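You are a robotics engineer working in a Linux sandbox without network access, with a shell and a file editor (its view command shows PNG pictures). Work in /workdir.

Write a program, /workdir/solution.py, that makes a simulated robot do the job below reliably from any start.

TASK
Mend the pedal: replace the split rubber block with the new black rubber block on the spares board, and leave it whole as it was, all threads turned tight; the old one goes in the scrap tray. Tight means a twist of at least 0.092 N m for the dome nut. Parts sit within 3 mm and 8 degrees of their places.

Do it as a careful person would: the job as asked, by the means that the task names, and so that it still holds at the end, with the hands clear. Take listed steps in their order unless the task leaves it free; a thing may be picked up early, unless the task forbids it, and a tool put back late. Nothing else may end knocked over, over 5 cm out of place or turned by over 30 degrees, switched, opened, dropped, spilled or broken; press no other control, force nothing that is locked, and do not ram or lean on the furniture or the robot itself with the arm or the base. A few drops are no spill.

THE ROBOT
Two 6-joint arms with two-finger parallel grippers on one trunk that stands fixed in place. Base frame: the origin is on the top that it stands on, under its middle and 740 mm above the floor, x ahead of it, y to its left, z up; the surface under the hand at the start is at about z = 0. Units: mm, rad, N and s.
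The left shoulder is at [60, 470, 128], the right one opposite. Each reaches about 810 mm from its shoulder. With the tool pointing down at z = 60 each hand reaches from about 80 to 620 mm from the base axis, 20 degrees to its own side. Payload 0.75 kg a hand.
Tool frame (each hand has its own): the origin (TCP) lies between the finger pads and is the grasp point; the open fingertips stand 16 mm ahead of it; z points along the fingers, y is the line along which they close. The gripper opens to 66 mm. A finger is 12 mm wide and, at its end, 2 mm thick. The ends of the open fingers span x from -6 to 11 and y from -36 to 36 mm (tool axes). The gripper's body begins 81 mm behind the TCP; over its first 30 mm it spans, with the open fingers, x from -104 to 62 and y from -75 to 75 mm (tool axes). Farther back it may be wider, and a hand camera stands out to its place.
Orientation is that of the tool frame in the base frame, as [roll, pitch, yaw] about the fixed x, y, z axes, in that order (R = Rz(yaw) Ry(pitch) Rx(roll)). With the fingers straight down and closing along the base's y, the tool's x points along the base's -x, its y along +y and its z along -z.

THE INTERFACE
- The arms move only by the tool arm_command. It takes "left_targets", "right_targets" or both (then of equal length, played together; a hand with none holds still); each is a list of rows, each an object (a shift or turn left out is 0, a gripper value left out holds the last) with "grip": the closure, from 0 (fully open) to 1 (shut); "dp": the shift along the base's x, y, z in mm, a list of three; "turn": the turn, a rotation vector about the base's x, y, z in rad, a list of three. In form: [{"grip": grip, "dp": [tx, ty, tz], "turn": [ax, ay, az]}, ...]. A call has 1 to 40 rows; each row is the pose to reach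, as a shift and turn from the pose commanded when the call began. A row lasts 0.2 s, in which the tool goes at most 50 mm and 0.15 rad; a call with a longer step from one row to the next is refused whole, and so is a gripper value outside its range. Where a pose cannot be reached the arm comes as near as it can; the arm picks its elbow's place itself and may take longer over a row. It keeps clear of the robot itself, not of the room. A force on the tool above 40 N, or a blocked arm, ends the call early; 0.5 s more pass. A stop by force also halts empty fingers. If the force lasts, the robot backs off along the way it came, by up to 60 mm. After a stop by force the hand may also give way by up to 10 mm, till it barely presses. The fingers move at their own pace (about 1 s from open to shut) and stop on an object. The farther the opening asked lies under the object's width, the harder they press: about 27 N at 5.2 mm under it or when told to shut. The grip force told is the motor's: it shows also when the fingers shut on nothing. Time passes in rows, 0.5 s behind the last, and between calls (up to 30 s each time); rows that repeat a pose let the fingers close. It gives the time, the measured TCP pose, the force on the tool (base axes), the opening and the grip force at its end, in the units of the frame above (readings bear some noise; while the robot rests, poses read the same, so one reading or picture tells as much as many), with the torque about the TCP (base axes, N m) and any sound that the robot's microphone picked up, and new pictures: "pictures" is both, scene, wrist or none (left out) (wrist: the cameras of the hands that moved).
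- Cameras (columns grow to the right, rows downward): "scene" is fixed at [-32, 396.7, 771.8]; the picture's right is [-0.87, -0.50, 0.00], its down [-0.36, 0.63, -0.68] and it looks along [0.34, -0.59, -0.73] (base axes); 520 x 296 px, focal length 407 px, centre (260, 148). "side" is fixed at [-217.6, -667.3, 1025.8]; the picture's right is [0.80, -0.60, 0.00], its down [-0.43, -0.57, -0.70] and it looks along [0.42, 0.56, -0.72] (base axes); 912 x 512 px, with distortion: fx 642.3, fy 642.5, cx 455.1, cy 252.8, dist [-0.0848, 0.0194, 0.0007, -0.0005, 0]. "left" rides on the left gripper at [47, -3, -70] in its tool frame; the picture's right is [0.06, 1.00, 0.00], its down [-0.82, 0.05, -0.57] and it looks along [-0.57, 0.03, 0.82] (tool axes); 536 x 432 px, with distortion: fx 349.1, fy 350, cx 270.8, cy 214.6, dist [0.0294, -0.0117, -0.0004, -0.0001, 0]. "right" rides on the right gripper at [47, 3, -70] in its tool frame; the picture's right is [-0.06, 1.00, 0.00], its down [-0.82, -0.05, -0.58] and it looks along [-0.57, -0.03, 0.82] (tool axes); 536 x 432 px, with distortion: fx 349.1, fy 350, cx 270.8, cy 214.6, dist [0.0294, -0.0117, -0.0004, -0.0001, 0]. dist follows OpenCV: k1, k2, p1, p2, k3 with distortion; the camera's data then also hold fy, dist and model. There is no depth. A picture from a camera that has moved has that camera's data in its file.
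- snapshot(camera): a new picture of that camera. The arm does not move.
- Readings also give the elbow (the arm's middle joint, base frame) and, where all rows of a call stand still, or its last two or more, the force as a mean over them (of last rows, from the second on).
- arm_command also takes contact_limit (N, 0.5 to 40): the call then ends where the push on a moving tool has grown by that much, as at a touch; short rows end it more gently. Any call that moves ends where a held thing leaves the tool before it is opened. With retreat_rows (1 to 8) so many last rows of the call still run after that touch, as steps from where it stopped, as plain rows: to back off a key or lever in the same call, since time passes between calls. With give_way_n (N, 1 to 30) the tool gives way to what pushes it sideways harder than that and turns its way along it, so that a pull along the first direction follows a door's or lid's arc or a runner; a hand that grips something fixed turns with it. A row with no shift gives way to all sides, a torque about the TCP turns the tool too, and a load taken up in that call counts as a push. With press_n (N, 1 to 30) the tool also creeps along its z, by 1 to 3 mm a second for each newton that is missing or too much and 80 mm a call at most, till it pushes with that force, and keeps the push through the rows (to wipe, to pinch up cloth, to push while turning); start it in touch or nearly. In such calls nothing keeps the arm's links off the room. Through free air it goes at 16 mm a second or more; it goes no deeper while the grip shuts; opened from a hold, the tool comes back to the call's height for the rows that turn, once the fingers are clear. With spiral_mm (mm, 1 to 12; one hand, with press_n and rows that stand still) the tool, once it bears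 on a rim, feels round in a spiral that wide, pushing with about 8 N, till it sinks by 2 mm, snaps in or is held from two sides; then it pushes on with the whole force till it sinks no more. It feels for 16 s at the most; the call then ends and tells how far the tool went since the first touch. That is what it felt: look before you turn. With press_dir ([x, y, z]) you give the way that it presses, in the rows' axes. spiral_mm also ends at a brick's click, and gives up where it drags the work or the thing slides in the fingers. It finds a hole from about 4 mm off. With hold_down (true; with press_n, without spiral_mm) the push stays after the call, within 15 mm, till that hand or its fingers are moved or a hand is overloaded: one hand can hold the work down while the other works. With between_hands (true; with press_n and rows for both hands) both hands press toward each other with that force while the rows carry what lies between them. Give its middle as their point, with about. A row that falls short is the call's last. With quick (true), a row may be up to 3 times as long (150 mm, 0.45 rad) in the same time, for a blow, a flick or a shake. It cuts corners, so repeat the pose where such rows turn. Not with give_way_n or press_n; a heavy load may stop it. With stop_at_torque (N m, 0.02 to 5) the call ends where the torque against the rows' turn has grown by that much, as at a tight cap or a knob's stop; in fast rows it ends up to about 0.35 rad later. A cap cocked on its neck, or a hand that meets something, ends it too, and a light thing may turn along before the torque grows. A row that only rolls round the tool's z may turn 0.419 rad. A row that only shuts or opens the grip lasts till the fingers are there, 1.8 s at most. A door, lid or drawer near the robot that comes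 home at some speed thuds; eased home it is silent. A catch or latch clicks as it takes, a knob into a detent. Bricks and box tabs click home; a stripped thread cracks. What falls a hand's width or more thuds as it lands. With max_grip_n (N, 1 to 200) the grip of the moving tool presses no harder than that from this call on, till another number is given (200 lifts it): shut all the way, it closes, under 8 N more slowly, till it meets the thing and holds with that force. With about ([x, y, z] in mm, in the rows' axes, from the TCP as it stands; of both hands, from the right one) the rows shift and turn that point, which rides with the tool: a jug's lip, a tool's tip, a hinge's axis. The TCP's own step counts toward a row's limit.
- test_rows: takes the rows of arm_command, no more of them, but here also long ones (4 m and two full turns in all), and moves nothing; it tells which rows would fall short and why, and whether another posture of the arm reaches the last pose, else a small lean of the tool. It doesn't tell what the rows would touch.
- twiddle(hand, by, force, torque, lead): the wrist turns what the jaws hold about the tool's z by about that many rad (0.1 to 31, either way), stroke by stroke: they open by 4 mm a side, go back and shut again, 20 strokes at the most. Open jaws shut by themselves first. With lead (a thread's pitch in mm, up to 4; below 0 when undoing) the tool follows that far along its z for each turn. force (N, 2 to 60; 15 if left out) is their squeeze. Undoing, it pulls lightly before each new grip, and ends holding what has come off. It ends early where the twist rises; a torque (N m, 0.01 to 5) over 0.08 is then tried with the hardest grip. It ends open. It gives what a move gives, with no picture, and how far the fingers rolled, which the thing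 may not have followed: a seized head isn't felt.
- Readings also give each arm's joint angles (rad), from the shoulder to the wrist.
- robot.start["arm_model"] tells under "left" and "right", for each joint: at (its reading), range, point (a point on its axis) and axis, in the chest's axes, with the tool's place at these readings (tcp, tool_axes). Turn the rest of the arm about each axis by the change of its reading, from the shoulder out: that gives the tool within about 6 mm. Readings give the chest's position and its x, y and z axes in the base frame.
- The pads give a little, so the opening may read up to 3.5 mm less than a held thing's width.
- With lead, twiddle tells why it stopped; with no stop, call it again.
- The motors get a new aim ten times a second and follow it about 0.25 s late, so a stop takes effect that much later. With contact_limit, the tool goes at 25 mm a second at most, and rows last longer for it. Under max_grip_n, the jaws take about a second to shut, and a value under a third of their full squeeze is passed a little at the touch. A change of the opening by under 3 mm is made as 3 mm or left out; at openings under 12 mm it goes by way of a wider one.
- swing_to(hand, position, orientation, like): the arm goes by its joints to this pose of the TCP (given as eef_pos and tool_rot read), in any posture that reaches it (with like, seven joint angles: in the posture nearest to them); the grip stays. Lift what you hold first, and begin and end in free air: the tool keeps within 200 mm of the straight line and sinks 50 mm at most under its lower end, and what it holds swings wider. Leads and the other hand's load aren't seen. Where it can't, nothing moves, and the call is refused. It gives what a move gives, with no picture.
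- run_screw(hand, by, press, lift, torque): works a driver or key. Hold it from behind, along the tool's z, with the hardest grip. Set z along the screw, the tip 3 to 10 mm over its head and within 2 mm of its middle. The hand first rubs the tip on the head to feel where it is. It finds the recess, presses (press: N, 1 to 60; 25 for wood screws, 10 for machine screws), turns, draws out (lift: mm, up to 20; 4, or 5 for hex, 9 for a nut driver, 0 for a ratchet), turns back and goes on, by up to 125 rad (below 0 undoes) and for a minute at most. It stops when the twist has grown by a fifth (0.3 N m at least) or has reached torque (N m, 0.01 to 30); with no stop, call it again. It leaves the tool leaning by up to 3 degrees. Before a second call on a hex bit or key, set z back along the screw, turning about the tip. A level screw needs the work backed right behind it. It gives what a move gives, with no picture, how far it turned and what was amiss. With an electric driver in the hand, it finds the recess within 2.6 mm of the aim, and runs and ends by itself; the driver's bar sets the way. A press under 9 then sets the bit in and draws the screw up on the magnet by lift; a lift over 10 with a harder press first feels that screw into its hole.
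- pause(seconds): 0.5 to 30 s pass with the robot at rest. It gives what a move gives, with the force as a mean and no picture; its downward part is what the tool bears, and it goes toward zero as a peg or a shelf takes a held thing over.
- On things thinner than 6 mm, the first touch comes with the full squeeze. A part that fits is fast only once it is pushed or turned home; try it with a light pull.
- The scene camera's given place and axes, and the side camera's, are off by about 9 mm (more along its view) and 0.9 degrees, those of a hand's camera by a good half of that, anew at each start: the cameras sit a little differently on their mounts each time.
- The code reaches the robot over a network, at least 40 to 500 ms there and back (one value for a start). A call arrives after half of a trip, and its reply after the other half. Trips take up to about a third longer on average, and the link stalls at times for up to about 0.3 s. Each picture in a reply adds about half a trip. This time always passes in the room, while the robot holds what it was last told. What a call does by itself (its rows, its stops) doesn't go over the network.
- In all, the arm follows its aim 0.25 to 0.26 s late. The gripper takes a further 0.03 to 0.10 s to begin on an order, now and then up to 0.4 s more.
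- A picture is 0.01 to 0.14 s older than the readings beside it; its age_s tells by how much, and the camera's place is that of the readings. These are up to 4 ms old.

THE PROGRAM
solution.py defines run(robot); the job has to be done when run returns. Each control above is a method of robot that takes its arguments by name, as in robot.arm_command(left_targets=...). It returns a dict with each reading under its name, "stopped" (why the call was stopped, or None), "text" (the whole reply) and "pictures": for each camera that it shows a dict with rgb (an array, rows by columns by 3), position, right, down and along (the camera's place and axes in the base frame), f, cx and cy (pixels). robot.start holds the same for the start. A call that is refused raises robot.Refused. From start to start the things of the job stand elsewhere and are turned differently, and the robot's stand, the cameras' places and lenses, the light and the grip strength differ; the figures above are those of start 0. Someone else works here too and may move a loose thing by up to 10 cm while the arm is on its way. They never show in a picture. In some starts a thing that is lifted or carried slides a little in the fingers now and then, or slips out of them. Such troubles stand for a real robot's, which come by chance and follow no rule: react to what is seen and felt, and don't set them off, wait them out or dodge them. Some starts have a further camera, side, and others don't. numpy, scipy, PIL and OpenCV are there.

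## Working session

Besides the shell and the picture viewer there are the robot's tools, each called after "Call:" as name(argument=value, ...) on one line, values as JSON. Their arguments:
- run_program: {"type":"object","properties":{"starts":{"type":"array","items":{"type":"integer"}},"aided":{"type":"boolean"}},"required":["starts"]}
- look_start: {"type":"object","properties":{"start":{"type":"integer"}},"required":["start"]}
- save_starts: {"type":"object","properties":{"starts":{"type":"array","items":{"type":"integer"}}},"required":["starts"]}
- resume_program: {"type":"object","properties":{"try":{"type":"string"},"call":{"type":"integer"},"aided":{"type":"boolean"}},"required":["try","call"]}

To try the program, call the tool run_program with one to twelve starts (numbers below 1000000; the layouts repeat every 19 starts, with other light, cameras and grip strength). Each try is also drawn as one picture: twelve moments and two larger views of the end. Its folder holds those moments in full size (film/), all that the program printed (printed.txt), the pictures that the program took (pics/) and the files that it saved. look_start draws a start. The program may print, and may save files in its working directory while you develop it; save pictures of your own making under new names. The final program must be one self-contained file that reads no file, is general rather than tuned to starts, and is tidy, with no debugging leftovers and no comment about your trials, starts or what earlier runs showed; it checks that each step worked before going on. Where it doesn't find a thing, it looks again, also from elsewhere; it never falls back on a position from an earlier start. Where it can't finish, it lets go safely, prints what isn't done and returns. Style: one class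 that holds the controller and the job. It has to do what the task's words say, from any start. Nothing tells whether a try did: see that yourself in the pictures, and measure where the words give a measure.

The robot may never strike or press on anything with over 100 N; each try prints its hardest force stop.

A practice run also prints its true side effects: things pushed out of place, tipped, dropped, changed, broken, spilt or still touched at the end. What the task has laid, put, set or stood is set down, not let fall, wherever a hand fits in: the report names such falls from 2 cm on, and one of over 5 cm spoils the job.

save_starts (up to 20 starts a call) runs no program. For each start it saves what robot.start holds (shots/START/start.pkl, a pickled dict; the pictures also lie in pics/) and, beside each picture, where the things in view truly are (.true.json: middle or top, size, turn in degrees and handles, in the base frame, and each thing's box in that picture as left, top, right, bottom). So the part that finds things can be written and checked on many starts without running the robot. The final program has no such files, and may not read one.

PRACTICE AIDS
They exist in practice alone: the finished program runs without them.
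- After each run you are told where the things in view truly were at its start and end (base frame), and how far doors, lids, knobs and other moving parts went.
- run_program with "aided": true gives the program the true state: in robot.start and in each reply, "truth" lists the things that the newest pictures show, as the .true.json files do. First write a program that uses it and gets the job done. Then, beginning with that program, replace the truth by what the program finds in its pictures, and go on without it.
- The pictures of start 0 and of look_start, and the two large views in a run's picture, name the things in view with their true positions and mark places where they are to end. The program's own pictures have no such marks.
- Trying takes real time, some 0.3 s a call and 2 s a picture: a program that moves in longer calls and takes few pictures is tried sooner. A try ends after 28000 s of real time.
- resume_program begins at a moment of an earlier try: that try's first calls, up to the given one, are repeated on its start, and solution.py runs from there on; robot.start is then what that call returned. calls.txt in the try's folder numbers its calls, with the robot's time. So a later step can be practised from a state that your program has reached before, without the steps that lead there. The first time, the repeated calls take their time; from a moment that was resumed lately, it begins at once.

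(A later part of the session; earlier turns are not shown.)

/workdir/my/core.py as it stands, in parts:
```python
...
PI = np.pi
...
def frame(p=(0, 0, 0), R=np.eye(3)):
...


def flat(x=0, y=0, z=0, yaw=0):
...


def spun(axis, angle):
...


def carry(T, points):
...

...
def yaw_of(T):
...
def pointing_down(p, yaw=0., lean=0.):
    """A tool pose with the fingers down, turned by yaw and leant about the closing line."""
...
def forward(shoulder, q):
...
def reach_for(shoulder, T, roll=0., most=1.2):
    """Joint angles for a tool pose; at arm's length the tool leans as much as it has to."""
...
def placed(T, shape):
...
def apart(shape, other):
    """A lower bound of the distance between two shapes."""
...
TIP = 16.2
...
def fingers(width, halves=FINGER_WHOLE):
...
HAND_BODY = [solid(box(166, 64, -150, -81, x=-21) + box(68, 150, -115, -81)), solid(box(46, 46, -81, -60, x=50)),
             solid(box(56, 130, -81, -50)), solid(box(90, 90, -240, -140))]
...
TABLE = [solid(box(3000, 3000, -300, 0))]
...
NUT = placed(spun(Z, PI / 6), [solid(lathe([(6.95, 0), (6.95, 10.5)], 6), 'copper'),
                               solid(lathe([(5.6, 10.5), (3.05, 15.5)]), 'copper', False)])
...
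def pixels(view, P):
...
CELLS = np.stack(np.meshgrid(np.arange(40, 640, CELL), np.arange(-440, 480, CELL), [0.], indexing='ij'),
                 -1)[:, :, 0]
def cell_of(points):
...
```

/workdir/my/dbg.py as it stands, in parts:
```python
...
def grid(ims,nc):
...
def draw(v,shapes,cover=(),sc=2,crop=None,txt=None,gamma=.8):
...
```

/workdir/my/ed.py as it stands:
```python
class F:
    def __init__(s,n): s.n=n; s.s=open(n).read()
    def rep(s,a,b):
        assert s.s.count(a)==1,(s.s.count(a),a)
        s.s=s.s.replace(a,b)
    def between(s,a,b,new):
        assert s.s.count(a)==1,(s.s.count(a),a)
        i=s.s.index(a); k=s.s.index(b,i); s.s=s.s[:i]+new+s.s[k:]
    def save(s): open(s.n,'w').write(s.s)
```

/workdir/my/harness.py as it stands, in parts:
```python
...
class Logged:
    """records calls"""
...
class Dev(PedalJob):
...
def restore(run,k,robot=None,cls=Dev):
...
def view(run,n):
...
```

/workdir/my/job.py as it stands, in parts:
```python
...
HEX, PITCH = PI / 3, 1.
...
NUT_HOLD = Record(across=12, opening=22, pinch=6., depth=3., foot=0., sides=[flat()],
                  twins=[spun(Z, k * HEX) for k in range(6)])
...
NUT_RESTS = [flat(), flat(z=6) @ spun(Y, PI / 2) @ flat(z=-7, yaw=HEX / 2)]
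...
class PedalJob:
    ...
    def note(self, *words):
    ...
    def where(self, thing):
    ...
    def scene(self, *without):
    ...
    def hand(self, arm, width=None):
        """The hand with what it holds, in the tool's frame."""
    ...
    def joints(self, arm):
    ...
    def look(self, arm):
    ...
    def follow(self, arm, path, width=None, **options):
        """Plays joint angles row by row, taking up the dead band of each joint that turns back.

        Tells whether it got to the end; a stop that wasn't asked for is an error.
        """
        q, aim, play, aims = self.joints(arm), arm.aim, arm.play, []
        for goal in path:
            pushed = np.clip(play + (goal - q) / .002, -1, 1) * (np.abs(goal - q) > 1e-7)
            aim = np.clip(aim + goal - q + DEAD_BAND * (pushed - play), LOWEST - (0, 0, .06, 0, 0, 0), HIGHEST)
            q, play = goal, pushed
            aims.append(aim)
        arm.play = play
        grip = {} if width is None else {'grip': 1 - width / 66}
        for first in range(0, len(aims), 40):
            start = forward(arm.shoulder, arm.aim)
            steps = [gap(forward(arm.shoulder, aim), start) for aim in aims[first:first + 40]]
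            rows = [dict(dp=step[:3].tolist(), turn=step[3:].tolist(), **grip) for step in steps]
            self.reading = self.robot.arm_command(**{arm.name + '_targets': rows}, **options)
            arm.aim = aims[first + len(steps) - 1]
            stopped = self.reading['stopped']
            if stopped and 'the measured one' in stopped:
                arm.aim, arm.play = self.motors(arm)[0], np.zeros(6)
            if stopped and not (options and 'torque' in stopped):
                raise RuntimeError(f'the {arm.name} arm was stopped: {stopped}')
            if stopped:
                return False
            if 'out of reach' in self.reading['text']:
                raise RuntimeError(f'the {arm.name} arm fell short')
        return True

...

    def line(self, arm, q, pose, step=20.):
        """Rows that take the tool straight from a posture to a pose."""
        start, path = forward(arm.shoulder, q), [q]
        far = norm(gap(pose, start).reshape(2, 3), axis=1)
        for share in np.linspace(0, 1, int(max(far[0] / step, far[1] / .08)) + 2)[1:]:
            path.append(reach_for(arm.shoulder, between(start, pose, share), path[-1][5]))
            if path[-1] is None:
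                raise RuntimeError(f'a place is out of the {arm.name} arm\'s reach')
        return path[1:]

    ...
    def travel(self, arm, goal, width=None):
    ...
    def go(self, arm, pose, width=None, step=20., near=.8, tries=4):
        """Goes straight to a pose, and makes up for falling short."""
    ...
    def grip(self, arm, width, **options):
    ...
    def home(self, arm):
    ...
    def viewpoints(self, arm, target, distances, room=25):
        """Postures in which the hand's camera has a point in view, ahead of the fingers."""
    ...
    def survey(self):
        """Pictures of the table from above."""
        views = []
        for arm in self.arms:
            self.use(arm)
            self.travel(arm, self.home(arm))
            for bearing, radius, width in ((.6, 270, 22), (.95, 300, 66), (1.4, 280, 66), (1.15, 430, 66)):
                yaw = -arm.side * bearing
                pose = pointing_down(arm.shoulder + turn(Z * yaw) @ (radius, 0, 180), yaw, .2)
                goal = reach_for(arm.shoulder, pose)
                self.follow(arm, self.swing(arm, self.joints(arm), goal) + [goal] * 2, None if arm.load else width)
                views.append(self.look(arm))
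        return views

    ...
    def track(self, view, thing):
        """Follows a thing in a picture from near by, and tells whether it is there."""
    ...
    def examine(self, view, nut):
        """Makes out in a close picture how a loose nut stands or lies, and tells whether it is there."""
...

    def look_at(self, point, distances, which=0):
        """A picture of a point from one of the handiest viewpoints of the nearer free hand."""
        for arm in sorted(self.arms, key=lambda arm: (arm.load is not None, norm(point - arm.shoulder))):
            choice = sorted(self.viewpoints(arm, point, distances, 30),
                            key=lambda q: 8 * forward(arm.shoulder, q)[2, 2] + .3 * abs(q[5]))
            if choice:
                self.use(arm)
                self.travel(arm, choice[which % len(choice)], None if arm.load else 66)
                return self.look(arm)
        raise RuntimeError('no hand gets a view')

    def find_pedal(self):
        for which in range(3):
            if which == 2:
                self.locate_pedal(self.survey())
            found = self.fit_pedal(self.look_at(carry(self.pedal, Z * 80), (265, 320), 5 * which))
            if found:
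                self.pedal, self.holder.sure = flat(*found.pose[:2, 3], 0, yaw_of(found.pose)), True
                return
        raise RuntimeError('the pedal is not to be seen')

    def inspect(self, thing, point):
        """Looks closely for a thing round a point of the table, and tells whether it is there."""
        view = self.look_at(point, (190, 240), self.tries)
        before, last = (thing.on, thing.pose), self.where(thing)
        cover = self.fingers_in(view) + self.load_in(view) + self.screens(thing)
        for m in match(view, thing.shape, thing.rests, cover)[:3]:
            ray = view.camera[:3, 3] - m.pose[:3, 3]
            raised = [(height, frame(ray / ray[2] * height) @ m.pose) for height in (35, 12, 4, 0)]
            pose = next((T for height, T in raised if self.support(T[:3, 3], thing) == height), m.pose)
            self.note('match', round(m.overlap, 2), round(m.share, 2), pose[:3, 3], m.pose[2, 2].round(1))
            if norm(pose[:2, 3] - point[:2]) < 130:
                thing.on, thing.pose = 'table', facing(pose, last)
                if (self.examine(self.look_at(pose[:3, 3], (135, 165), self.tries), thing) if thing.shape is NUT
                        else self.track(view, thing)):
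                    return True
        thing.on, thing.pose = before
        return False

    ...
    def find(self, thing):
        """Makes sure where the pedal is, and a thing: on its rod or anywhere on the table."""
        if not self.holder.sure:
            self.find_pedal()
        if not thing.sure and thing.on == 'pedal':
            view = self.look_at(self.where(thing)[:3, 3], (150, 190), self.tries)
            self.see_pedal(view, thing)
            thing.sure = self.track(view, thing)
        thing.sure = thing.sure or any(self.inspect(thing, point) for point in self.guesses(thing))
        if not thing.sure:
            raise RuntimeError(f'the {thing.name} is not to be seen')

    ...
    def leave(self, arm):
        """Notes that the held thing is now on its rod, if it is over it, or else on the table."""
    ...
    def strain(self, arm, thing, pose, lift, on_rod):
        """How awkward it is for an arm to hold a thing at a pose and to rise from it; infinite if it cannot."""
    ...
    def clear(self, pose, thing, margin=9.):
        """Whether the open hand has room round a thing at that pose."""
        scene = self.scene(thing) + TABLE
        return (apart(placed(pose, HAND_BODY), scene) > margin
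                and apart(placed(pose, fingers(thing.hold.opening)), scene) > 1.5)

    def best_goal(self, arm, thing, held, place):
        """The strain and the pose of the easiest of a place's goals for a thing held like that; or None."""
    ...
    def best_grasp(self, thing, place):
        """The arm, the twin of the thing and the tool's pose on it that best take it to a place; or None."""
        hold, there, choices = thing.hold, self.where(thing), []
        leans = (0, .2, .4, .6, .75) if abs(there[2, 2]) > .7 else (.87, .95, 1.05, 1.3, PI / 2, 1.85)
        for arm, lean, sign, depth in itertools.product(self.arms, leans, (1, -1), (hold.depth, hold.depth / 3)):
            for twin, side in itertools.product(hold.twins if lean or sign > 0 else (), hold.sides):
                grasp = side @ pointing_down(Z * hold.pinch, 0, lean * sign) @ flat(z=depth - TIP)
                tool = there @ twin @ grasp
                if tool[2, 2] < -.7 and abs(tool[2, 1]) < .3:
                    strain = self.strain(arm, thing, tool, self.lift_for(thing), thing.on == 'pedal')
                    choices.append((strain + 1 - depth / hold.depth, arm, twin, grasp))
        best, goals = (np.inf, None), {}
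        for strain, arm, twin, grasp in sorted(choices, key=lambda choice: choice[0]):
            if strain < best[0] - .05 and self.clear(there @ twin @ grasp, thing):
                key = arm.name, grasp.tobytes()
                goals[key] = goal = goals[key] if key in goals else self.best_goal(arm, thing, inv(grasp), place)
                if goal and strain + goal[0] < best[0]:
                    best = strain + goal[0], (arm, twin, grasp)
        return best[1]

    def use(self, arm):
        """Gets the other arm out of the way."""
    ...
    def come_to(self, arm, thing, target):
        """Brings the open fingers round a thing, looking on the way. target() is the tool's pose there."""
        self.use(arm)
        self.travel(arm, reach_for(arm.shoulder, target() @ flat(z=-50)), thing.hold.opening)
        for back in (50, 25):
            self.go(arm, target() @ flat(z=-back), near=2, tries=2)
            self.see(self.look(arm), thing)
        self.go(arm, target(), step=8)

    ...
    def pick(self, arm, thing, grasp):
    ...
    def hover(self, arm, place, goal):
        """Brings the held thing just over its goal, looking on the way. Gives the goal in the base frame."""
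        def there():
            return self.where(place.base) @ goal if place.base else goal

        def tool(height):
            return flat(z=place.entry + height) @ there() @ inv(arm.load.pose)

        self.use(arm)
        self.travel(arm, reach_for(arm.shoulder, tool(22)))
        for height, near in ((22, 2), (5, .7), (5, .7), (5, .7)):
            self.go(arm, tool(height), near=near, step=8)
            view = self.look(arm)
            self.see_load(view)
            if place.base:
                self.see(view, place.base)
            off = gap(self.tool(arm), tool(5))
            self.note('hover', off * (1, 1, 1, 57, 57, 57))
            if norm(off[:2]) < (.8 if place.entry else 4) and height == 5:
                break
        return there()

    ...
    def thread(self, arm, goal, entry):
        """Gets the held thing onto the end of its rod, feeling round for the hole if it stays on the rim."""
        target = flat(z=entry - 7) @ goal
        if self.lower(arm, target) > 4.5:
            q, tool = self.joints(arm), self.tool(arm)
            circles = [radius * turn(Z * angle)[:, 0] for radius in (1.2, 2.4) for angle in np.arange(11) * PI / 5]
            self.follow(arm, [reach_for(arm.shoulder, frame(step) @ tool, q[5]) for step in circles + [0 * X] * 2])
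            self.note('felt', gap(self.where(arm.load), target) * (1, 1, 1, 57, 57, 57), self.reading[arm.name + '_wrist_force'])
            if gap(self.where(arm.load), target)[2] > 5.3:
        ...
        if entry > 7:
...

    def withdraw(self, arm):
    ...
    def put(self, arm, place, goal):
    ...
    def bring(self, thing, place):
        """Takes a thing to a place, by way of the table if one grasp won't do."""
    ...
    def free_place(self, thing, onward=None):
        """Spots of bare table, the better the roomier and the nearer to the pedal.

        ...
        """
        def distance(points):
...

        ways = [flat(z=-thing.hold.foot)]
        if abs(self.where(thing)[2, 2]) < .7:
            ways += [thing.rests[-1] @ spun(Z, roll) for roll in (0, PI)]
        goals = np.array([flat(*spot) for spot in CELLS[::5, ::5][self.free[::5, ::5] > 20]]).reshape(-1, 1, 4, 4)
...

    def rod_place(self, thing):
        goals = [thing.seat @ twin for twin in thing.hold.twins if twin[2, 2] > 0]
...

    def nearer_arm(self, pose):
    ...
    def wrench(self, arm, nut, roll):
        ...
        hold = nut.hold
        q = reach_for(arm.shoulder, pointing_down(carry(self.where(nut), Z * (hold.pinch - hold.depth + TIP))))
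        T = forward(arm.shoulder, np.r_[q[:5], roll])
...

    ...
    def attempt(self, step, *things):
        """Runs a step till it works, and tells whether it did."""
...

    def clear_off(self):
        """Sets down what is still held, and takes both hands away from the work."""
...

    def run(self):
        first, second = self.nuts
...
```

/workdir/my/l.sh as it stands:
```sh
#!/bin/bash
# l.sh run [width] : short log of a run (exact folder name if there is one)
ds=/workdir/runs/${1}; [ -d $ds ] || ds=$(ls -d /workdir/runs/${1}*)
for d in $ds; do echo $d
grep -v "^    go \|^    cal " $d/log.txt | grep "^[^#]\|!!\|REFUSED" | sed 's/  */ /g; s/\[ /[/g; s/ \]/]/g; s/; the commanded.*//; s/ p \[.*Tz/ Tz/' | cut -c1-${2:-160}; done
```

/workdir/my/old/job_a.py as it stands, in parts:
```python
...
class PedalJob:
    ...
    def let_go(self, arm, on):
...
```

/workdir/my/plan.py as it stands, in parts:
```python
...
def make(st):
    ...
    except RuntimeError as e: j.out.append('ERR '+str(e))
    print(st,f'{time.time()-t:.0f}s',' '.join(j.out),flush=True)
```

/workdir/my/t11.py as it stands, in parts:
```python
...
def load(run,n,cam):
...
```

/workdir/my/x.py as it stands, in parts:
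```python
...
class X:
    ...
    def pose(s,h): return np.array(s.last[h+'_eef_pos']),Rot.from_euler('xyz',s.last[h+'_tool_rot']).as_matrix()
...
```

```bash
cd /workdir/my; cat > e3.py <<'E'
from ed import F
j=F('job.py')
j.between("    def look_at(self","    def find_pedal",'''    def look_at(self, point, distance, which=0):
        """A picture of a point from one of the handiest viewpoints, if need be from farther off."""
        arms = sorted(self.arms, key=lambda arm: (arm.load is not None, norm(point - arm.shoulder)))
        for farther, arm in itertools.product((1, 1.5, 2.2), arms):
            choice = sorted(self.viewpoints(arm, point, np.array([1, 1.22]) * distance * farther, 20),
                            key=lambda q: 8 * forward(arm.shoulder, q)[2, 2] + .3 * abs(q[5]))
            if choice:
                self.use(arm)
                self.travel(arm, choice[which % len(choice)], None if arm.load else 66)
                return self.look(arm)
        raise RuntimeError('no hand gets a view')

''')
j.rep("(265, 320), 5 * which","265, 5 * which")
j.rep("self.look_at(point, (190, 240), self.tries)","self.look_at(point, 195, self.tries)")
j.rep("(135, 165), self.tries","135, self.tries")
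j.rep("(150, 190), self.tries","150, self.tries")
j.save()
E
python e3.py; ./l.sh 024_start2 | head -12
```

```text
/workdir/runs/024_start2
STEP 9 fasten ['second dome nut'] after call 483 t 965.0
 match 0.41 1.1 [296.63 146.81 18.] 0.0
 match 0.37 1.13 [291.51 89.32 18.] 0.0
 match 0.58 1.09 [431.97 -110.1 6.] 0.0
 TROUBLE no hand gets a view
 match 0.79 1.06 [435.4 -107.66 6.] 0.0
 TROUBLE no hand gets a view
 match 0.71 1.08 [433.82 -108.57 6.] 0.0
 TROUBLE no hand gets a view
 match 0.8 1.06 [436.3 -107.98 6.] 0.0
 TROUBLE no hand gets a view
```

Call:
resume_program(try="023_start2", call=483, aided=true)

```text
start 2: the program ran to its end; ended at 1171 s after 98 calls; force stops 0; side effects: none; picture: runs/025_start2/film.png
truly, at the start (base frame, mm): pedal holder middle [347.0, -36.0, 67.0], turned -113.0 degrees; black rubber block middle [360.0, -5.0, 88.0], turned -113.0 degrees; black rubber block middle [226.0, 148.0, 45.0], turned 156.0 degrees; pedal end plate middle [347.0, -36.0, 126.0], turned -113.0 degrees; dome nut middle [360.0, -5.0, 132.0], turned -113.0 degrees; dome nut middle [334.0, -67.0, 132.0], turned -113.0 degrees; split rubber block middle [334.0, -67.0, 88.0], turned -113.0 degrees; scrap tray top [257.0, -227.0, 4.0], turned -101.0 degrees; spares board middle [260.0, 159.0, 16.0], turned -95.0 degrees; scrap tray middle [257.0, -227.0, 15.0], turned -101.0 degrees; pedal leaflet middle [550.0, -23.0, 133.0], turned -90.0 degrees; folded orange t-shirt middle [360.0, 407.0, 31.0], turned -89.0 degrees; folded orange t-shirt middle [368.0, 412.0, 10.0], turned -91.0 degrees
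truly, at the end (base frame, mm): pedal holder middle [346.0, -35.0, 67.0], turned -113.0 degrees; black rubber block middle [360.0, -4.0, 88.0], turned -114.0 degrees; black rubber block middle [333.0, -67.0, 88.0], turned 158.0 degrees; pedal end plate middle [347.0, -36.0, 127.0], turned -114.0 degrees; dome nut middle [435.0, -102.0, 6.0], turned -22.0 degrees; dome nut middle [184.0, -19.0, 8.0], turned -44.0 degrees; split rubber block middle [254.0, -227.0, 37.0], turned 169.0 degrees; scrap tray top [257.0, -227.0, 4.0], turned -101.0 degrees; pedal leaflet middle [550.0, -23.0, 133.0], turned -90.0 degrees; scrap tray middle [257.0, -227.0, 15.0], turned -101.0 degrees; folded orange t-shirt middle [360.0, 407.0, 31.0], turned -89.0 degrees; folded orange t-shirt middle [368.0, 412.0, 10.0], turned -91.0 degrees; orange t-shirt middle [634.0, -405.0, 35.0], its own corners (two of the hem, then the upper outer ends) [[553.0, -400.0, 2.0], [629.0, -382.0, 1.0], [650.0, -503.0, 1.0], [573.0, -332.0, 3.0]], the middle of its top edge [726.0, -457.0, 2.0], 17% lying open; spares board middle [260.0, 159.0, 16.0], turned -95.0 degrees; folded blue shorts middle [367.0, -504.0, 8.0], turned -91.0 degrees; folded blue shorts middle [361.0, -510.0, 24.0], turned -89.0 degrees
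Trouble: there is no way to take the second dome nut to its place.
Trouble: there is no way to take the second dome nut to its place.
Trouble: there is no way to take the second dome nut to its place.
Trouble: there is no way to take the second dome nut to its place.
Trouble: there is no way to take the second dome nut to its place.
Trouble: there is no way to take the second dome nut to its place.
Trouble: there is no way to take the second dome nut to its place.
```

```bash
cd /workdir/my; ./l.sh 025_start2 | grep -v "^ fit" | head -12;  ./l.sh 025_start2 | grep "^ fit" | sed -n '43,63p' | cut -c1-90; ls ../runs/025_start2/st | sort -V | tr '\n' ' '
```

```text
/workdir/runs/025_start2
STEP 9 fasten ['second dome nut'] after call 483 t 965.0
 match 0.41 1.12 [291.79 87.82 18.] 0.0
 match 0.38 1.08 [296.61 146.51 18.] 0.0
 match 0.55 1.07 [432.87 -109.76 6.] 0.0
 TROUBLE there is no way to take the second dome nut to its place
 match 0.66 1.09 [435.65 -107.69 6.] 0.0
 TROUBLE there is no way to take the second dome nut to its place
 match 0.56 1.09 [432.14 -109.67 6.] 0.0
 TROUBLE there is no way to take the second dome nut to its place
 match 0.84 1.08 [432.84 -109.24 6.] 0.0
 TROUBLE there is no way to take the second dome nut to its place
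 fit second dome nut 0.27 56 0.81 [3.39 5.03 0.09 -0.01 -0.01 3.53] 1.0
 fit second dome nut 0.25 56 0.83 [3.48 4.77 -0.03 -0.01 -0.01 -5.07] 1.0
 fit second dome nut 0.22 56 0.83 [3.6 4.78 -0.07 -0. -0.01 2.46] 1.0
 fit second dome nut 0.53 52 0.96 [3.89 3.99 0.22 0. -0. -14.8] 0.0
 fit second dome nut 0.3 49 0.89 [4.17 1.16 0.01 -0. 0.01 0.01] -0.0
 fit second dome nut 0.21 45 0.88 [4.26 3.75 0.07 -0. 0.01 0.76] -0.0
 fit second dome nut 0.3 45 0.87 [4.13 5.69 0.08 -0. -0. 1.08] -0.0
 fit second dome nut 0.26 47 0.87 [3.52 5.86 0.15 -0. -0. -6.19] -0.0
 fit second dome nut 0.26 50 0.88 [3.8 3.78 0.16 -0. 0.01 -0.12] -0.0
 fit second dome nut 0.2 52 0.89 [2.59 2.57 0.21 -0.01 -0. -1.93] -0.0
 fit second dome nut 0.23 53 0.87 [2.38 2.18 -0. -0. 0. -2.98] 0.0
 fit second dome nut 0.44 54 0.8 [0.07 3.2 0.32 -0.01 -0.03 0.42] -0.0
 fit second dome nut 0.41 54 0.8 [-0.04 1.39 0.19 0.01 0.01 -15.12] 0.0
 fit second dome nut 0.29 57 0.91 [2.79 1.1 0.13 -0.01 -0. -4.74] 0.0
 fit second dome nut 0.23 57 0.87 [2.37 2.21 0.06 -0.01 0. -3.92] 0.0
 fit second dome nut 0.23 57 0.85 [2.06 2.28 0.19 -0. 0.01 -3.03] 0.0
 fit second dome nut 0.2 55 0.85 [3.87 2.36 0.14 -0. 0. -5.96] 0.0
 fit second dome nut 0.18 55 0.84 [3.87 2.67 0.09 0. 0.01 -1.95] -0.0
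 fit second dome nut 0.22 54 0.88 [3.89 2.39 -0.06 0.01 -0.01 5.89] -0.0
 fit second dome nut 0.41 53 0.95 [2.06 1.38 0.07 -0.02 -0.02 8.75] 0.0
 fit second dome nut 0.56 51 0.96 [3.34 1.74 0.42 -0.02 -0.02 0.94] 0.0
s9.pkl s10.pkl v486.pkl v489.pkl v491.pkl v493.pkl v495.pkl v499.pkl v501.pkl v503.pkl v505.pkl v507.pkl v509.pkl v517.pkl v519.pkl v521.pkl v529.pkl v531.pkl v533.pkl v541.pkl v543.pkl v545.pkl v553.pkl v555.pkl v557.pkl v565.pkl v567.pkl v569.pkl v577.pkl v579.pkl v581.pkl 
```

```bash
cd /workdir/my; cat > t20.py <<'E'
from harness import *
ims=[]
for n in (509,521,533,545,557,569):
    j,v=view('025_start2',n); j.note=lambda *a:None
    nut=j.nuts[1]; ok=j.examine(v,nut); P=carry(nut.pose,Z*7)
    print(n,ok,P,nut.pose[:3,2],norm(P-v.camera[:3,3]))
    u=pixels(v,carry(inv(v.camera),P)); ims.append(draw(v,placed(nut.pose,NUT),sc=3,crop=(u[0]-40,u[1]-40,u[0]+40,u[1]+40),txt=n))
save(grid(ims,6))
print(j.leaflet.pose[:3,3],yaw_of(j.leaflet.pose))
hold=nut.hold; there=nut.pose
for arm in j.arms[1:]:
  for lean in (.87,1.05,1.3,PI/2,1.85):
    for sign in (1,-1):
      for k,twin in enumerate(hold.twins):
        for depth in (3,1):
          tool=there@twin@pointing_down(Z*hold.pinch,0,lean*sign)@flat(z=depth-TIP)
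          if tool[2,2]<-.7 and abs(tool[2,1])<.6 and k<3 and depth==3:
            print(arm.name,round(lean*sign,2),k,tool[2,1].round(2),round(j.strain(arm,nut,tool,25,False),2),'body',round(apart(placed(tool,HAND_BODY),j.scene(nut)+TABLE)),'fing',round(apart(placed(tool,fingers(22)),j.scene(nut)+TABLE),1))
E
python t20.py
```

```text
509 True [ 431.46 -102.69    6.49] [ 0.95 -0.3   0.  ] 170.81051432869444
521 True [ 430.03 -103.51    6.29] [ 0.95 -0.3   0.  ] 159.6698063071595
533 True [ 431.08 -102.42    6.42] [ 0.95 -0.33  0.  ] 171.4505223838516
545 True [ 430.46 -102.64    6.62] [ 0.95 -0.31  0.  ] 167.93290640106082
557 True [ 430.76 -104.07    6.48] [ 0.95 -0.31  0.  ] 164.55871614364375
569 True [ 430.75 -103.61    6.37] [ 0.95 -0.31  0.  ] 164.56191860097516
[458.81  -6.73   0.  ] -0.05999999999999961
right 1.05 2 0.5 inf body -105 fing -30.3
right -1.05 0 0.5 1.24 body -96 fing -9.1
right 1.3 2 0.5 inf body -59 fing -17.0
right -1.3 0 0.5 0.83 body -66 fing -2.7
right 1.57 2 0.5 inf body -39 fing -2.5
right -1.57 0 0.5 0.67 body -33 fing -2.5
right 1.85 2 0.5 1.04 body -57 fing -2.8
right -1.85 0 0.5 inf body 2 fing -4.4
```

View /workdir/my/z1.png

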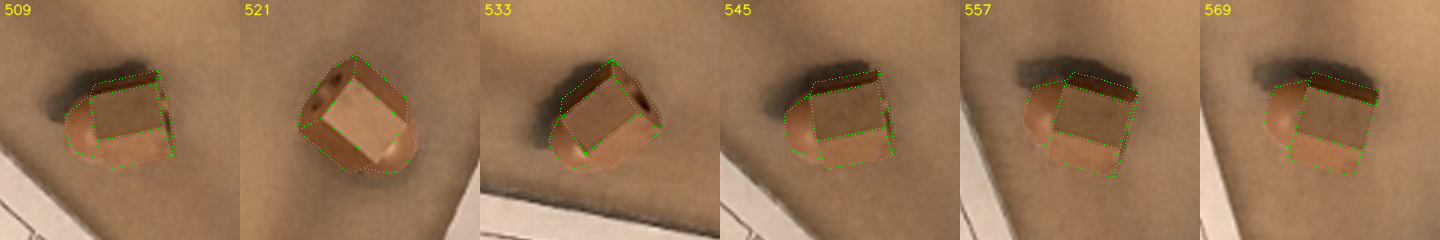

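```bash
cd /workdir/my; cat > e4.py <<'E'
from ed import F
j=F('job.py')
j.rep("""        leans = (0, .2, .4, .6, .75) if abs(there[2, 2]) > .7 else (.87, .95, 1.05, 1.3, PI / 2, 1.85)
""","""        upright = abs(there[2, 2]) > .7
        leans = (0, .2, .4, .6, .75) if upright else (.87, .95, 1.05, 1.3, PI / 2, 1.85, 2.1)
        sides = hold.sides if upright or thing.shape is not NUT else [spun(Z, PI / 2)]
""")
j.rep("hold.twins if lean or sign > 0 else (), hold.sides)","hold.twins if lean or sign > 0 else (), sides)")
j.rep("""        thing.sure = self.track(view, thing)
        if not thing.sure:
            raise RuntimeError(f'the {thing.name} is not where it was put')""","""        thing.sure = (self.examine if thing.shape is NUT and thing.on == 'table' else self.track)(view, thing)
        if not thing.sure:
            raise RuntimeError(f'the {thing.name} is not where it was put')""")
j.rep("""            ways += [thing.rests[-1] @ spun(Z, roll) for roll in (0, PI)]""","""            ways += [thing.rests[-1] @ twin for twin in thing.hold.twins if twin[2, 2] > 0]""")
j.save()
E
python e4.py; cat > ../solution.py <<'E'
import sys; sys.path.insert(0,'/workdir/my')
from harness import *
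def run(robot):
    j=restore('023_start2',9,robot); j.stop=10
    j.nuts[1].on=None; j.nuts[1].pose=None
    nut=j.nuts[0]; j.find(nut)
    place=j.free_place(nut)
    lying=Record(base=None,goals=np.array([flat(200,-40,0,y)@NUT_RESTS[1]@spun(Z,k*HEX) for y in np.arange(12)*PI/6 for k in range(6)]),costs=np.zeros(72),entry=0.,steepest=1.)
    arm=j.arms[1]; best=None
    for twin in NUT_HOLD.twins:
        for lean in (.7,-.7):
            g=pointing_down(Z*6,0,lean)@flat(z=1-TIP)
            if np.isfinite(j.strain(arm,nut,nut.pose@twin@g,25,False)) and j.clear(nut.pose@twin@g,nut): best=twin,g
    nut.pose=nut.pose@best[0]; j.pick(arm,nut,best[1])
    gs=[flat(200,-40,9,y)@spun(Y,PI/2)@spun(Z,r)@flat(z=-7) for y in np.arange(12)*PI/6 for r in (0,PI)]
    goal=j.best_goal(arm,nut,nut.pose,Record(base=None,goals=np.array(gs),costs=np.zeros(24),entry=0.,steepest=1.))
    j.put(arm,lying,goal[1])
    j.note('NOW',nut.pose)
    nut.sure=False
    j.count=j.skip=0
    j.attempt(j.fasten,nut)
E
python plan.py 10 11
```

```text
10 4s undo:l 5.7 0.00 (320,80) undo:l 5.7 0.00 (280,20) end:r0.2 (340,-20) spl:r-0.0 new:l-0.9 (100,220) new:l-0.0 end:l-0.0 sec:l-0.0 fir:l-0.0
11 3s undo:l 3.8 0.00 (100,240) undo:l 5.7 0.00 (260,40) end:l-0.0 (300,40) spl:r-0.0 new:l0.9s (120,320) new:l-0.0 end:l-0.0 sec:l-0.0 fir:l-0.0
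```

Call:
resume_program(try="023_start2", call=483, aided=true)

```text
start 2: the program crashed; ended at 1003 s after 18 calls; force stops 0; side effects: pd nut1 is still touched; picture: runs/026_start2/film.png
truly, at the start (base frame, mm): pedal holder middle [347.0, -36.0, 67.0], turned -113.0 degrees; black rubber block middle [360.0, -5.0, 88.0], turned -113.0 degrees; black rubber block middle [226.0, 148.0, 45.0], turned 156.0 degrees; pedal end plate middle [347.0, -36.0, 126.0], turned -113.0 degrees; dome nut middle [360.0, -5.0, 132.0], turned -113.0 degrees; dome nut middle [334.0, -67.0, 132.0], turned -113.0 degrees; split rubber block middle [334.0, -67.0, 88.0], turned -113.0 degrees; scrap tray top [257.0, -227.0, 4.0], turned -101.0 degrees; spares board middle [260.0, 159.0, 16.0], turned -95.0 degrees; scrap tray middle [257.0, -227.0, 15.0], turned -101.0 degrees; pedal leaflet middle [550.0, -23.0, 133.0], turned -90.0 degrees; folded orange t-shirt middle [360.0, 407.0, 31.0], turned -89.0 degrees; folded orange t-shirt middle [368.0, 412.0, 10.0], turned -91.0 degrees
truly, at the end (base frame, mm): pedal holder middle [346.0, -35.0, 67.0], turned -113.0 degrees; black rubber block middle [360.0, -4.0, 88.0], turned -114.0 degrees; black rubber block middle [333.0, -67.0, 88.0], turned 158.0 degrees; pedal end plate middle [347.0, -36.0, 127.0], turned -114.0 degrees; dome nut middle [435.0, -102.0, 6.0], turned -22.0 degrees; dome nut middle [184.0, -21.0, 33.0], turned -43.0 degrees; split rubber block middle [254.0, -227.0, 37.0], turned 169.0 degrees; scrap tray top [257.0, -227.0, 4.0], turned -101.0 degrees; spares board middle [260.0, 159.0, 16.0], turned -95.0 degrees; scrap tray middle [257.0, -227.0, 15.0], turned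 -101.0 degrees; folded orange t-shirt middle [360.0, 407.0, 31.0], turned -89.0 degrees; folded orange t-shirt middle [368.0, 412.0, 10.0], turned -91.0 degrees; pedal leaflet middle [550.0, -23.0, 133.0], turned -90.0 degrees; blue shorts middle [622.0, 366.0, 34.0], its own corners (two of the hem, then the upper outer ends) [[573.0, 375.0, 1.0], [580.0, 256.0, 1.0], [688.0, 244.0, 4.0], [714.0, 393.0, 3.0]], the middle of its top edge [642.0, 288.0, 1.0], 18% lying open
Traceback (most recent call last):
  File "solution.py", line 17, in run
    j.put(arm,lying,goal[1])
                    ~~~~^^^
TypeError: 'NoneType' object is not subscriptable
```

```bash
cd /workdir/my; python - <<'E'
from ed import F
s=F('../solution.py')
s.rep("""    gs=[flat(200,-40,9,y)@spun(Y,PI/2)@spun(Z,r)@flat(z=-7) for y in np.arange(12)*PI/6 for r in (0,PI)]""",
"""    gs=[flat(x,yy,9,y)@spun(Y,PI/2)@spun(Z,r)@flat(z=-7) for x,yy in ((200,-40),(180,-80),(150,-120),(130,-150),(180,-20)) for y in np.arange(12)*PI/6 for r in (0,PI)]""")
s.rep("np.zeros(24)","np.zeros(len(gs))")
s.rep("goal=j.best_goal","cl=j.clear; j.clear=lambda p,t,m=9: apart(placed(p,HAND_BODY),j.scene(t)+TABLE)>12\n    goal=j.best_goal")
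s.rep("    j.put(arm","    j.clear=cl\n    j.put(arm")
s.save()
E
```

```text
(no output)
```

Call:
resume_program(try="023_start2", call=483, aided=true)

```text
start 2: the program crashed; ended at 1005 s after 19 calls; force stops 0; side effects: pd nut1 is still touched; picture: runs/027_start2/film.png
truly, at the start (base frame, mm): pedal holder middle [347.0, -36.0, 67.0], turned -113.0 degrees; black rubber block middle [360.0, -5.0, 88.0], turned -113.0 degrees; black rubber block middle [226.0, 148.0, 45.0], turned 156.0 degrees; pedal end plate middle [347.0, -36.0, 126.0], turned -113.0 degrees; dome nut middle [360.0, -5.0, 132.0], turned -113.0 degrees; dome nut middle [334.0, -67.0, 132.0], turned -113.0 degrees; split rubber block middle [334.0, -67.0, 88.0], turned -113.0 degrees; scrap tray top [257.0, -227.0, 4.0], turned -101.0 degrees; spares board middle [260.0, 159.0, 16.0], turned -95.0 degrees; scrap tray middle [257.0, -227.0, 15.0], turned -101.0 degrees; pedal leaflet middle [550.0, -23.0, 133.0], turned -90.0 degrees; folded orange t-shirt middle [360.0, 407.0, 31.0], turned -89.0 degrees; folded orange t-shirt middle [368.0, 412.0, 10.0], turned -91.0 degrees
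truly, at the end (base frame, mm): pedal holder middle [346.0, -35.0, 67.0], turned -113.0 degrees; black rubber block middle [360.0, -4.0, 88.0], turned -114.0 degrees; black rubber block middle [333.0, -67.0, 88.0], turned 158.0 degrees; pedal end plate middle [347.0, -36.0, 127.0], turned -114.0 degrees; dome nut middle [435.0, -102.0, 6.0], turned -22.0 degrees; dome nut middle [184.0, -21.0, 31.0], turned -44.0 degrees; split rubber block middle [254.0, -227.0, 37.0], turned 169.0 degrees; scrap tray top [257.0, -227.0, 4.0], turned -101.0 degrees; spares board middle [260.0, 159.0, 16.0], turned -95.0 degrees; scrap tray middle [257.0, -227.0, 15.0], turned -101.0 degrees; folded orange t-shirt middle [360.0, 407.0, 31.0], turned -89.0 degrees; folded orange t-shirt middle [368.0, 412.0, 10.0], turned -91.0 degrees; pedal leaflet middle [550.0, -23.0, 133.0], turned -90.0 degrees; blue shorts middle [622.0, 366.0, 34.0], its own corners (two of the hem, then the upper outer ends) [[573.0, 375.0, 1.0], [580.0, 256.0, 1.0], [688.0, 244.0, 4.0], [714.0, 393.0, 3.0]], the middle of its top edge [642.0, 288.0, 1.0], 18% lying open
Traceback (most recent call last):
  File "solution.py", line 19, in run
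    j.put(arm,lying,goal[1])
                    ~~~~^^^
TypeError: 'NoneType' object is not subscriptable
```

```bash
cd /workdir/my; cat > e5.py <<'E'
from ed import F
j=F('job.py')
j.between("        ways = [flat(z=-thing.hold.foot)]","    def rod_place",'''        ways = [(0, thing.rests[0])]
        if thing.shape is NUT:
            ways += [(1, flat(z=2) @ spun(X, tilt)) for tilt in (.35, -.35)]
        if abs(self.where(thing)[2, 2]) < .7:
            ways += [(5, thing.rests[-1] @ twin) for twin in thing.hold.twins if twin[2, 2] > 0]
        poses = np.array([flat(*spot, k * PI / 4) for spot in CELLS[::5, ::5][self.free[::5, ::5] > 20]
                          for k in range(8)]).reshape(-1, 4, 4)
        spots, corners = poses[:, :3, 3], thing.shape[0].points[::2]
        spans = {arm.name: norm((spots - arm.shoulder)[:, :2], axis=1) for arm in self.arms}
        awkward = norm(spots - self.pedal[:3, 3], axis=1) / 500 - np.minimum(distance(spots + Z * 115), 115) / 150
        if onward and onward.base:
            arm = self.nearer_arm(self.where(onward.base) @ onward.goals[0])
            awkward += np.maximum(spans[arm.name] - 530, 0) / 60
        goals, costs = [], []
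        for cost, way in ways:
            under = carry(way, np.vstack([corners, corners / 2, 0 * Z])) * (1, 1, 0) + Z / 2
            under = under @ poses[:, :3, :3].transpose(0, 2, 1) + spots[:, None]
            room = np.minimum(distance(under) - 12, self.free[cell_of(under)]).min(1)
            cost = cost + awkward - np.minimum(room, 45) / 100
            order = np.argsort(cost)
            best = sorted({k for span in spans.values() for k in order[((room > 12) & (span < 560))[order]][:160]})
            goals += list(poses[best] @ way)
            costs += list(cost[best])
        if not goals:
            raise RuntimeError(f'there is no room for the {thing.name}')
        return Record(base=None, goals=goals, costs=np.array(costs) - min(costs), entry=0., steepest=1.)

''')
j.rep("""        scene = self.scene(thing) + TABLE
        return (apart(placed(pose, HAND_BODY), scene) > margin
                and apart(placed(pose, fingers(thing.hold.opening)), scene) > 1.5)""",
"""        scene, tips = self.scene(thing), placed(pose, fingers(thing.hold.opening))
        return (apart(tips, TABLE) > 0 and apart(placed(pose, HAND_BODY), scene + TABLE) > margin
                and apart(tips, scene) > 1.5)""")
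j.rep("""                grasp = side @ pointing_down(Z * hold.pinch, 0, lean * sign) @ flat(z=depth - TIP)
""","""                grasp = side @ pointing_down(Z * hold.pinch, 0, lean * sign) @ flat(0 if upright else -3.5, 0, depth - TIP)
""")
j.save()
E
python e5.py; python plan.py 10 11 2; cat > t21.py <<'E'
from plan import *
for st,spots in ((2,((200,-40),(150,-120),(250,-100),(400,-130),(420,60))),(5,((140,100),(380,240)))):
  for x,y in spots:
    o=[]
    for yaw in np.arange(6)*PI/3+.2:
        j=make(st); n=j.nuts[0]; n.on='table'; n.pose=flat(x,y,0,yaw)@NUT_RESTS[1]; t=time.time()
        try: j.bring(n,j.rod_place(n))
        except RuntimeError as e: j.out.append('ERR')
        o.append(' '.join(j.out).replace('fir:','')+f' {time.time()-t:.0f}s')
    print(st,x,y,' | '.join(o),flush=True)
E
python t21.py
```

```text
10 4s undo:l 5.7 0.00 (320,80) undo:l 5.7 0.00 (280,20) end:r-0.0 (340,-20) spl:r-0.0 new:l-0.9s (100,220) new:l-0.0 end:l-0.0 sec:l-0.0 fir:l-0.0
11 4s undo:l 3.8 0.00 (100,240) undo:l 5.7 0.00 (260,40) end:l-0.0 (300,40) spl:r-0.0 new:l0.9s (120,320) new:l-0.0 end:l-0.0 sec:l-0.0 fir:l-0.0
2 2s undo:r 5.7 0.00 (200,0) undo:r 5.7 0.00 (200,-80) end:r-0.0 (120,-120) spl:r-0.0 new:r-0.4 end:r-0.0 sec:r-0.0 fir:r-0.0
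2 200 -40 l1.2s (200,-7) l1.2s (205,5) r-0.7s (200,0) r-0.2 13s | l0.7s (200,0) r-0.2 4s | l0.7s (200,0) r-0.2 6s | r1.2s (205,5) r-0.7s (200,0) r-0.2 11s | r1.2s (205,5) r-0.7s (200,0) r-0.2 9s | r1.2s (205,5) r-0.7s (200,0) r-0.2 9s
2 150 -120 r0.7s (200,0) r-0.2 5s | r-0.7s (200,0) r-0.2 4s | r-1.2s (193,0) l1.2s (200,-7) l1.2s (200,-7) l1.2s (200,-7) ERR 14s | r-0.7s (200,0) r-0.2 5s | r1.2s (205,5) r-0.7s (200,0) r-0.2 8s | r1.2s (205,5) r-0.7s (200,0) r-0.2 9s
2 250 -100 r1.4s (205,5) r-0.7s (200,0) r-0.2 8s | ERR 1s | r-0.8s (200,0) r-0.2 3s | r-1.0s (205,-5) l0.7s (200,0) r-0.2 9s | ERR 1s | r1.4s (205,5) r-0.7s (200,0) r-0.2 8s
2 400 -130 ERR 1s | r-1.6s (195,-5) l0.7s (200,0) r-0.2 7s | ERR 1s | ERR 1s | r0.7s (200,0) r-0.2 2s | ERR 1s
2 420 60 ERR 1s | ERR 1s | l0.8s (200,-7) l1.2s (200,-7) l1.2s (200,-7) l1.2s (200,-7) ERR 15s | ERR 1s | ERR 1s | l-1.6s (195,5) r1.2s (205,5) r-0.7s (200,0) r-0.2 10s
5 140 100 l0.7s (140,100) l-0.2 6s | l0.7s (140,100) l-0.2 5s | l-0.7s (140,100) l-0.2 5s | l-1.2s (140,107) l-1.2s (135,95) l0.7s (140,100) l-0.2 11s | l-1.2s (135,95) l0.7s (140,100) l-0.2 8s | l-1.2s (140,107) l-1.2s (140,107) l-1.2s (135,95) l0.7s (140,100) ERR 14s
5 380 240 l1.2s (133,100) l-1.2s (140,107) l-1.2s (140,107) l-1.2s (140,107) ERR 13s | ERR 1s | ERR 1s | l0.7s (140,100) l-0.2 5s | ERR 1s | ERR 1s
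```

```bash
cd /workdir/my; cat > e6.py <<'E'
from ed import F
j=F('job.py')
j.rep("""            path.append(reach_for(arm.shoulder, between(start, pose, share), path[-1][5]))
            if path[-1] is None:
                raise RuntimeError(f'a place is out of the {arm.name} arm\\'s reach')
""","""            path.append(self.reach(arm, between(start, pose, share), path[-1][5]))
""")
j.rep('''    def line(self, arm, q, pose, step=20.):''','''    def reach(self, arm, pose, roll=0.):
        q = reach_for(arm.shoulder, pose, roll)
        if q is None:
            raise RuntimeError(f'a place is out of reach of the {arm.name} arm')
        return q

    def line(self, arm, q, pose, step=20.):''')
j.rep("goal = reach_for(arm.shoulder, pose)","goal = self.reach(arm, pose)")
j.rep("self.travel(arm, reach_for(arm.shoulder, target() @ flat(z=-50))","self.travel(arm, self.reach(arm, target() @ flat(z=-50))")
j.rep("self.travel(arm, reach_for(arm.shoulder, tool(22)))","self.travel(arm, self.reach(arm, tool(22)))")
j.rep("[reach_for(arm.shoulder, frame(step) @ tool, q[5])","[self.reach(arm, frame(step) @ tool, q[5])")
j.rep("q = reach_for(arm.shoulder, pointing_down(carry(","q = self.reach(arm, pointing_down(carry(")
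j.between("    def clear_off(self):","    def run(self):",'''    def let_go(self, arm):
        """Lowers the held thing where the hand is till it touches something, and opens."""
        bottom = min(s.points[:, 2].min() for s in placed(self.tool(arm), self.hand(arm)))
        path = self.line(arm, self.joints(arm), flat(z=-bottom) @ self.tool(arm), 5)
        self.follow(arm, path, contact_limit=15)
        opening = arm.load.hold.opening
        self.leave(arm)
        self.grip(arm, opening)
        self.withdraw(arm)

    def clear_off(self):
        """Sets down what is still held, and takes both hands away from the work."""
        for arm in self.arms:
            if arm.load:
                (self.set_down if self.tries < 3 else self.let_go)(arm)
        for arm in self.arms:
            if norm(self.joints(arm) - self.home(arm)) > .2:
                self.travel(arm, self.home(arm))

''')
j.rep("if stopped and not (options and 'torque' in stopped):","if stopped and not ('contact_limit' in options or 'stop_at_torque' in options and 'torque' in stopped):")
j.save()
E
python e6.py; grep -n "reach_for" job.py; cat > ../solution.py <<'E'
import sys; sys.path.insert(0,'/workdir/my')
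from harness import *
def run(robot):
    go(Dev(Logged(robot)))
E
```

```text
172:        q = reach_for(arm.shoulder, pose, roll)
187:        q = reach_for(arm.shoulder, pose, most=lean)
```

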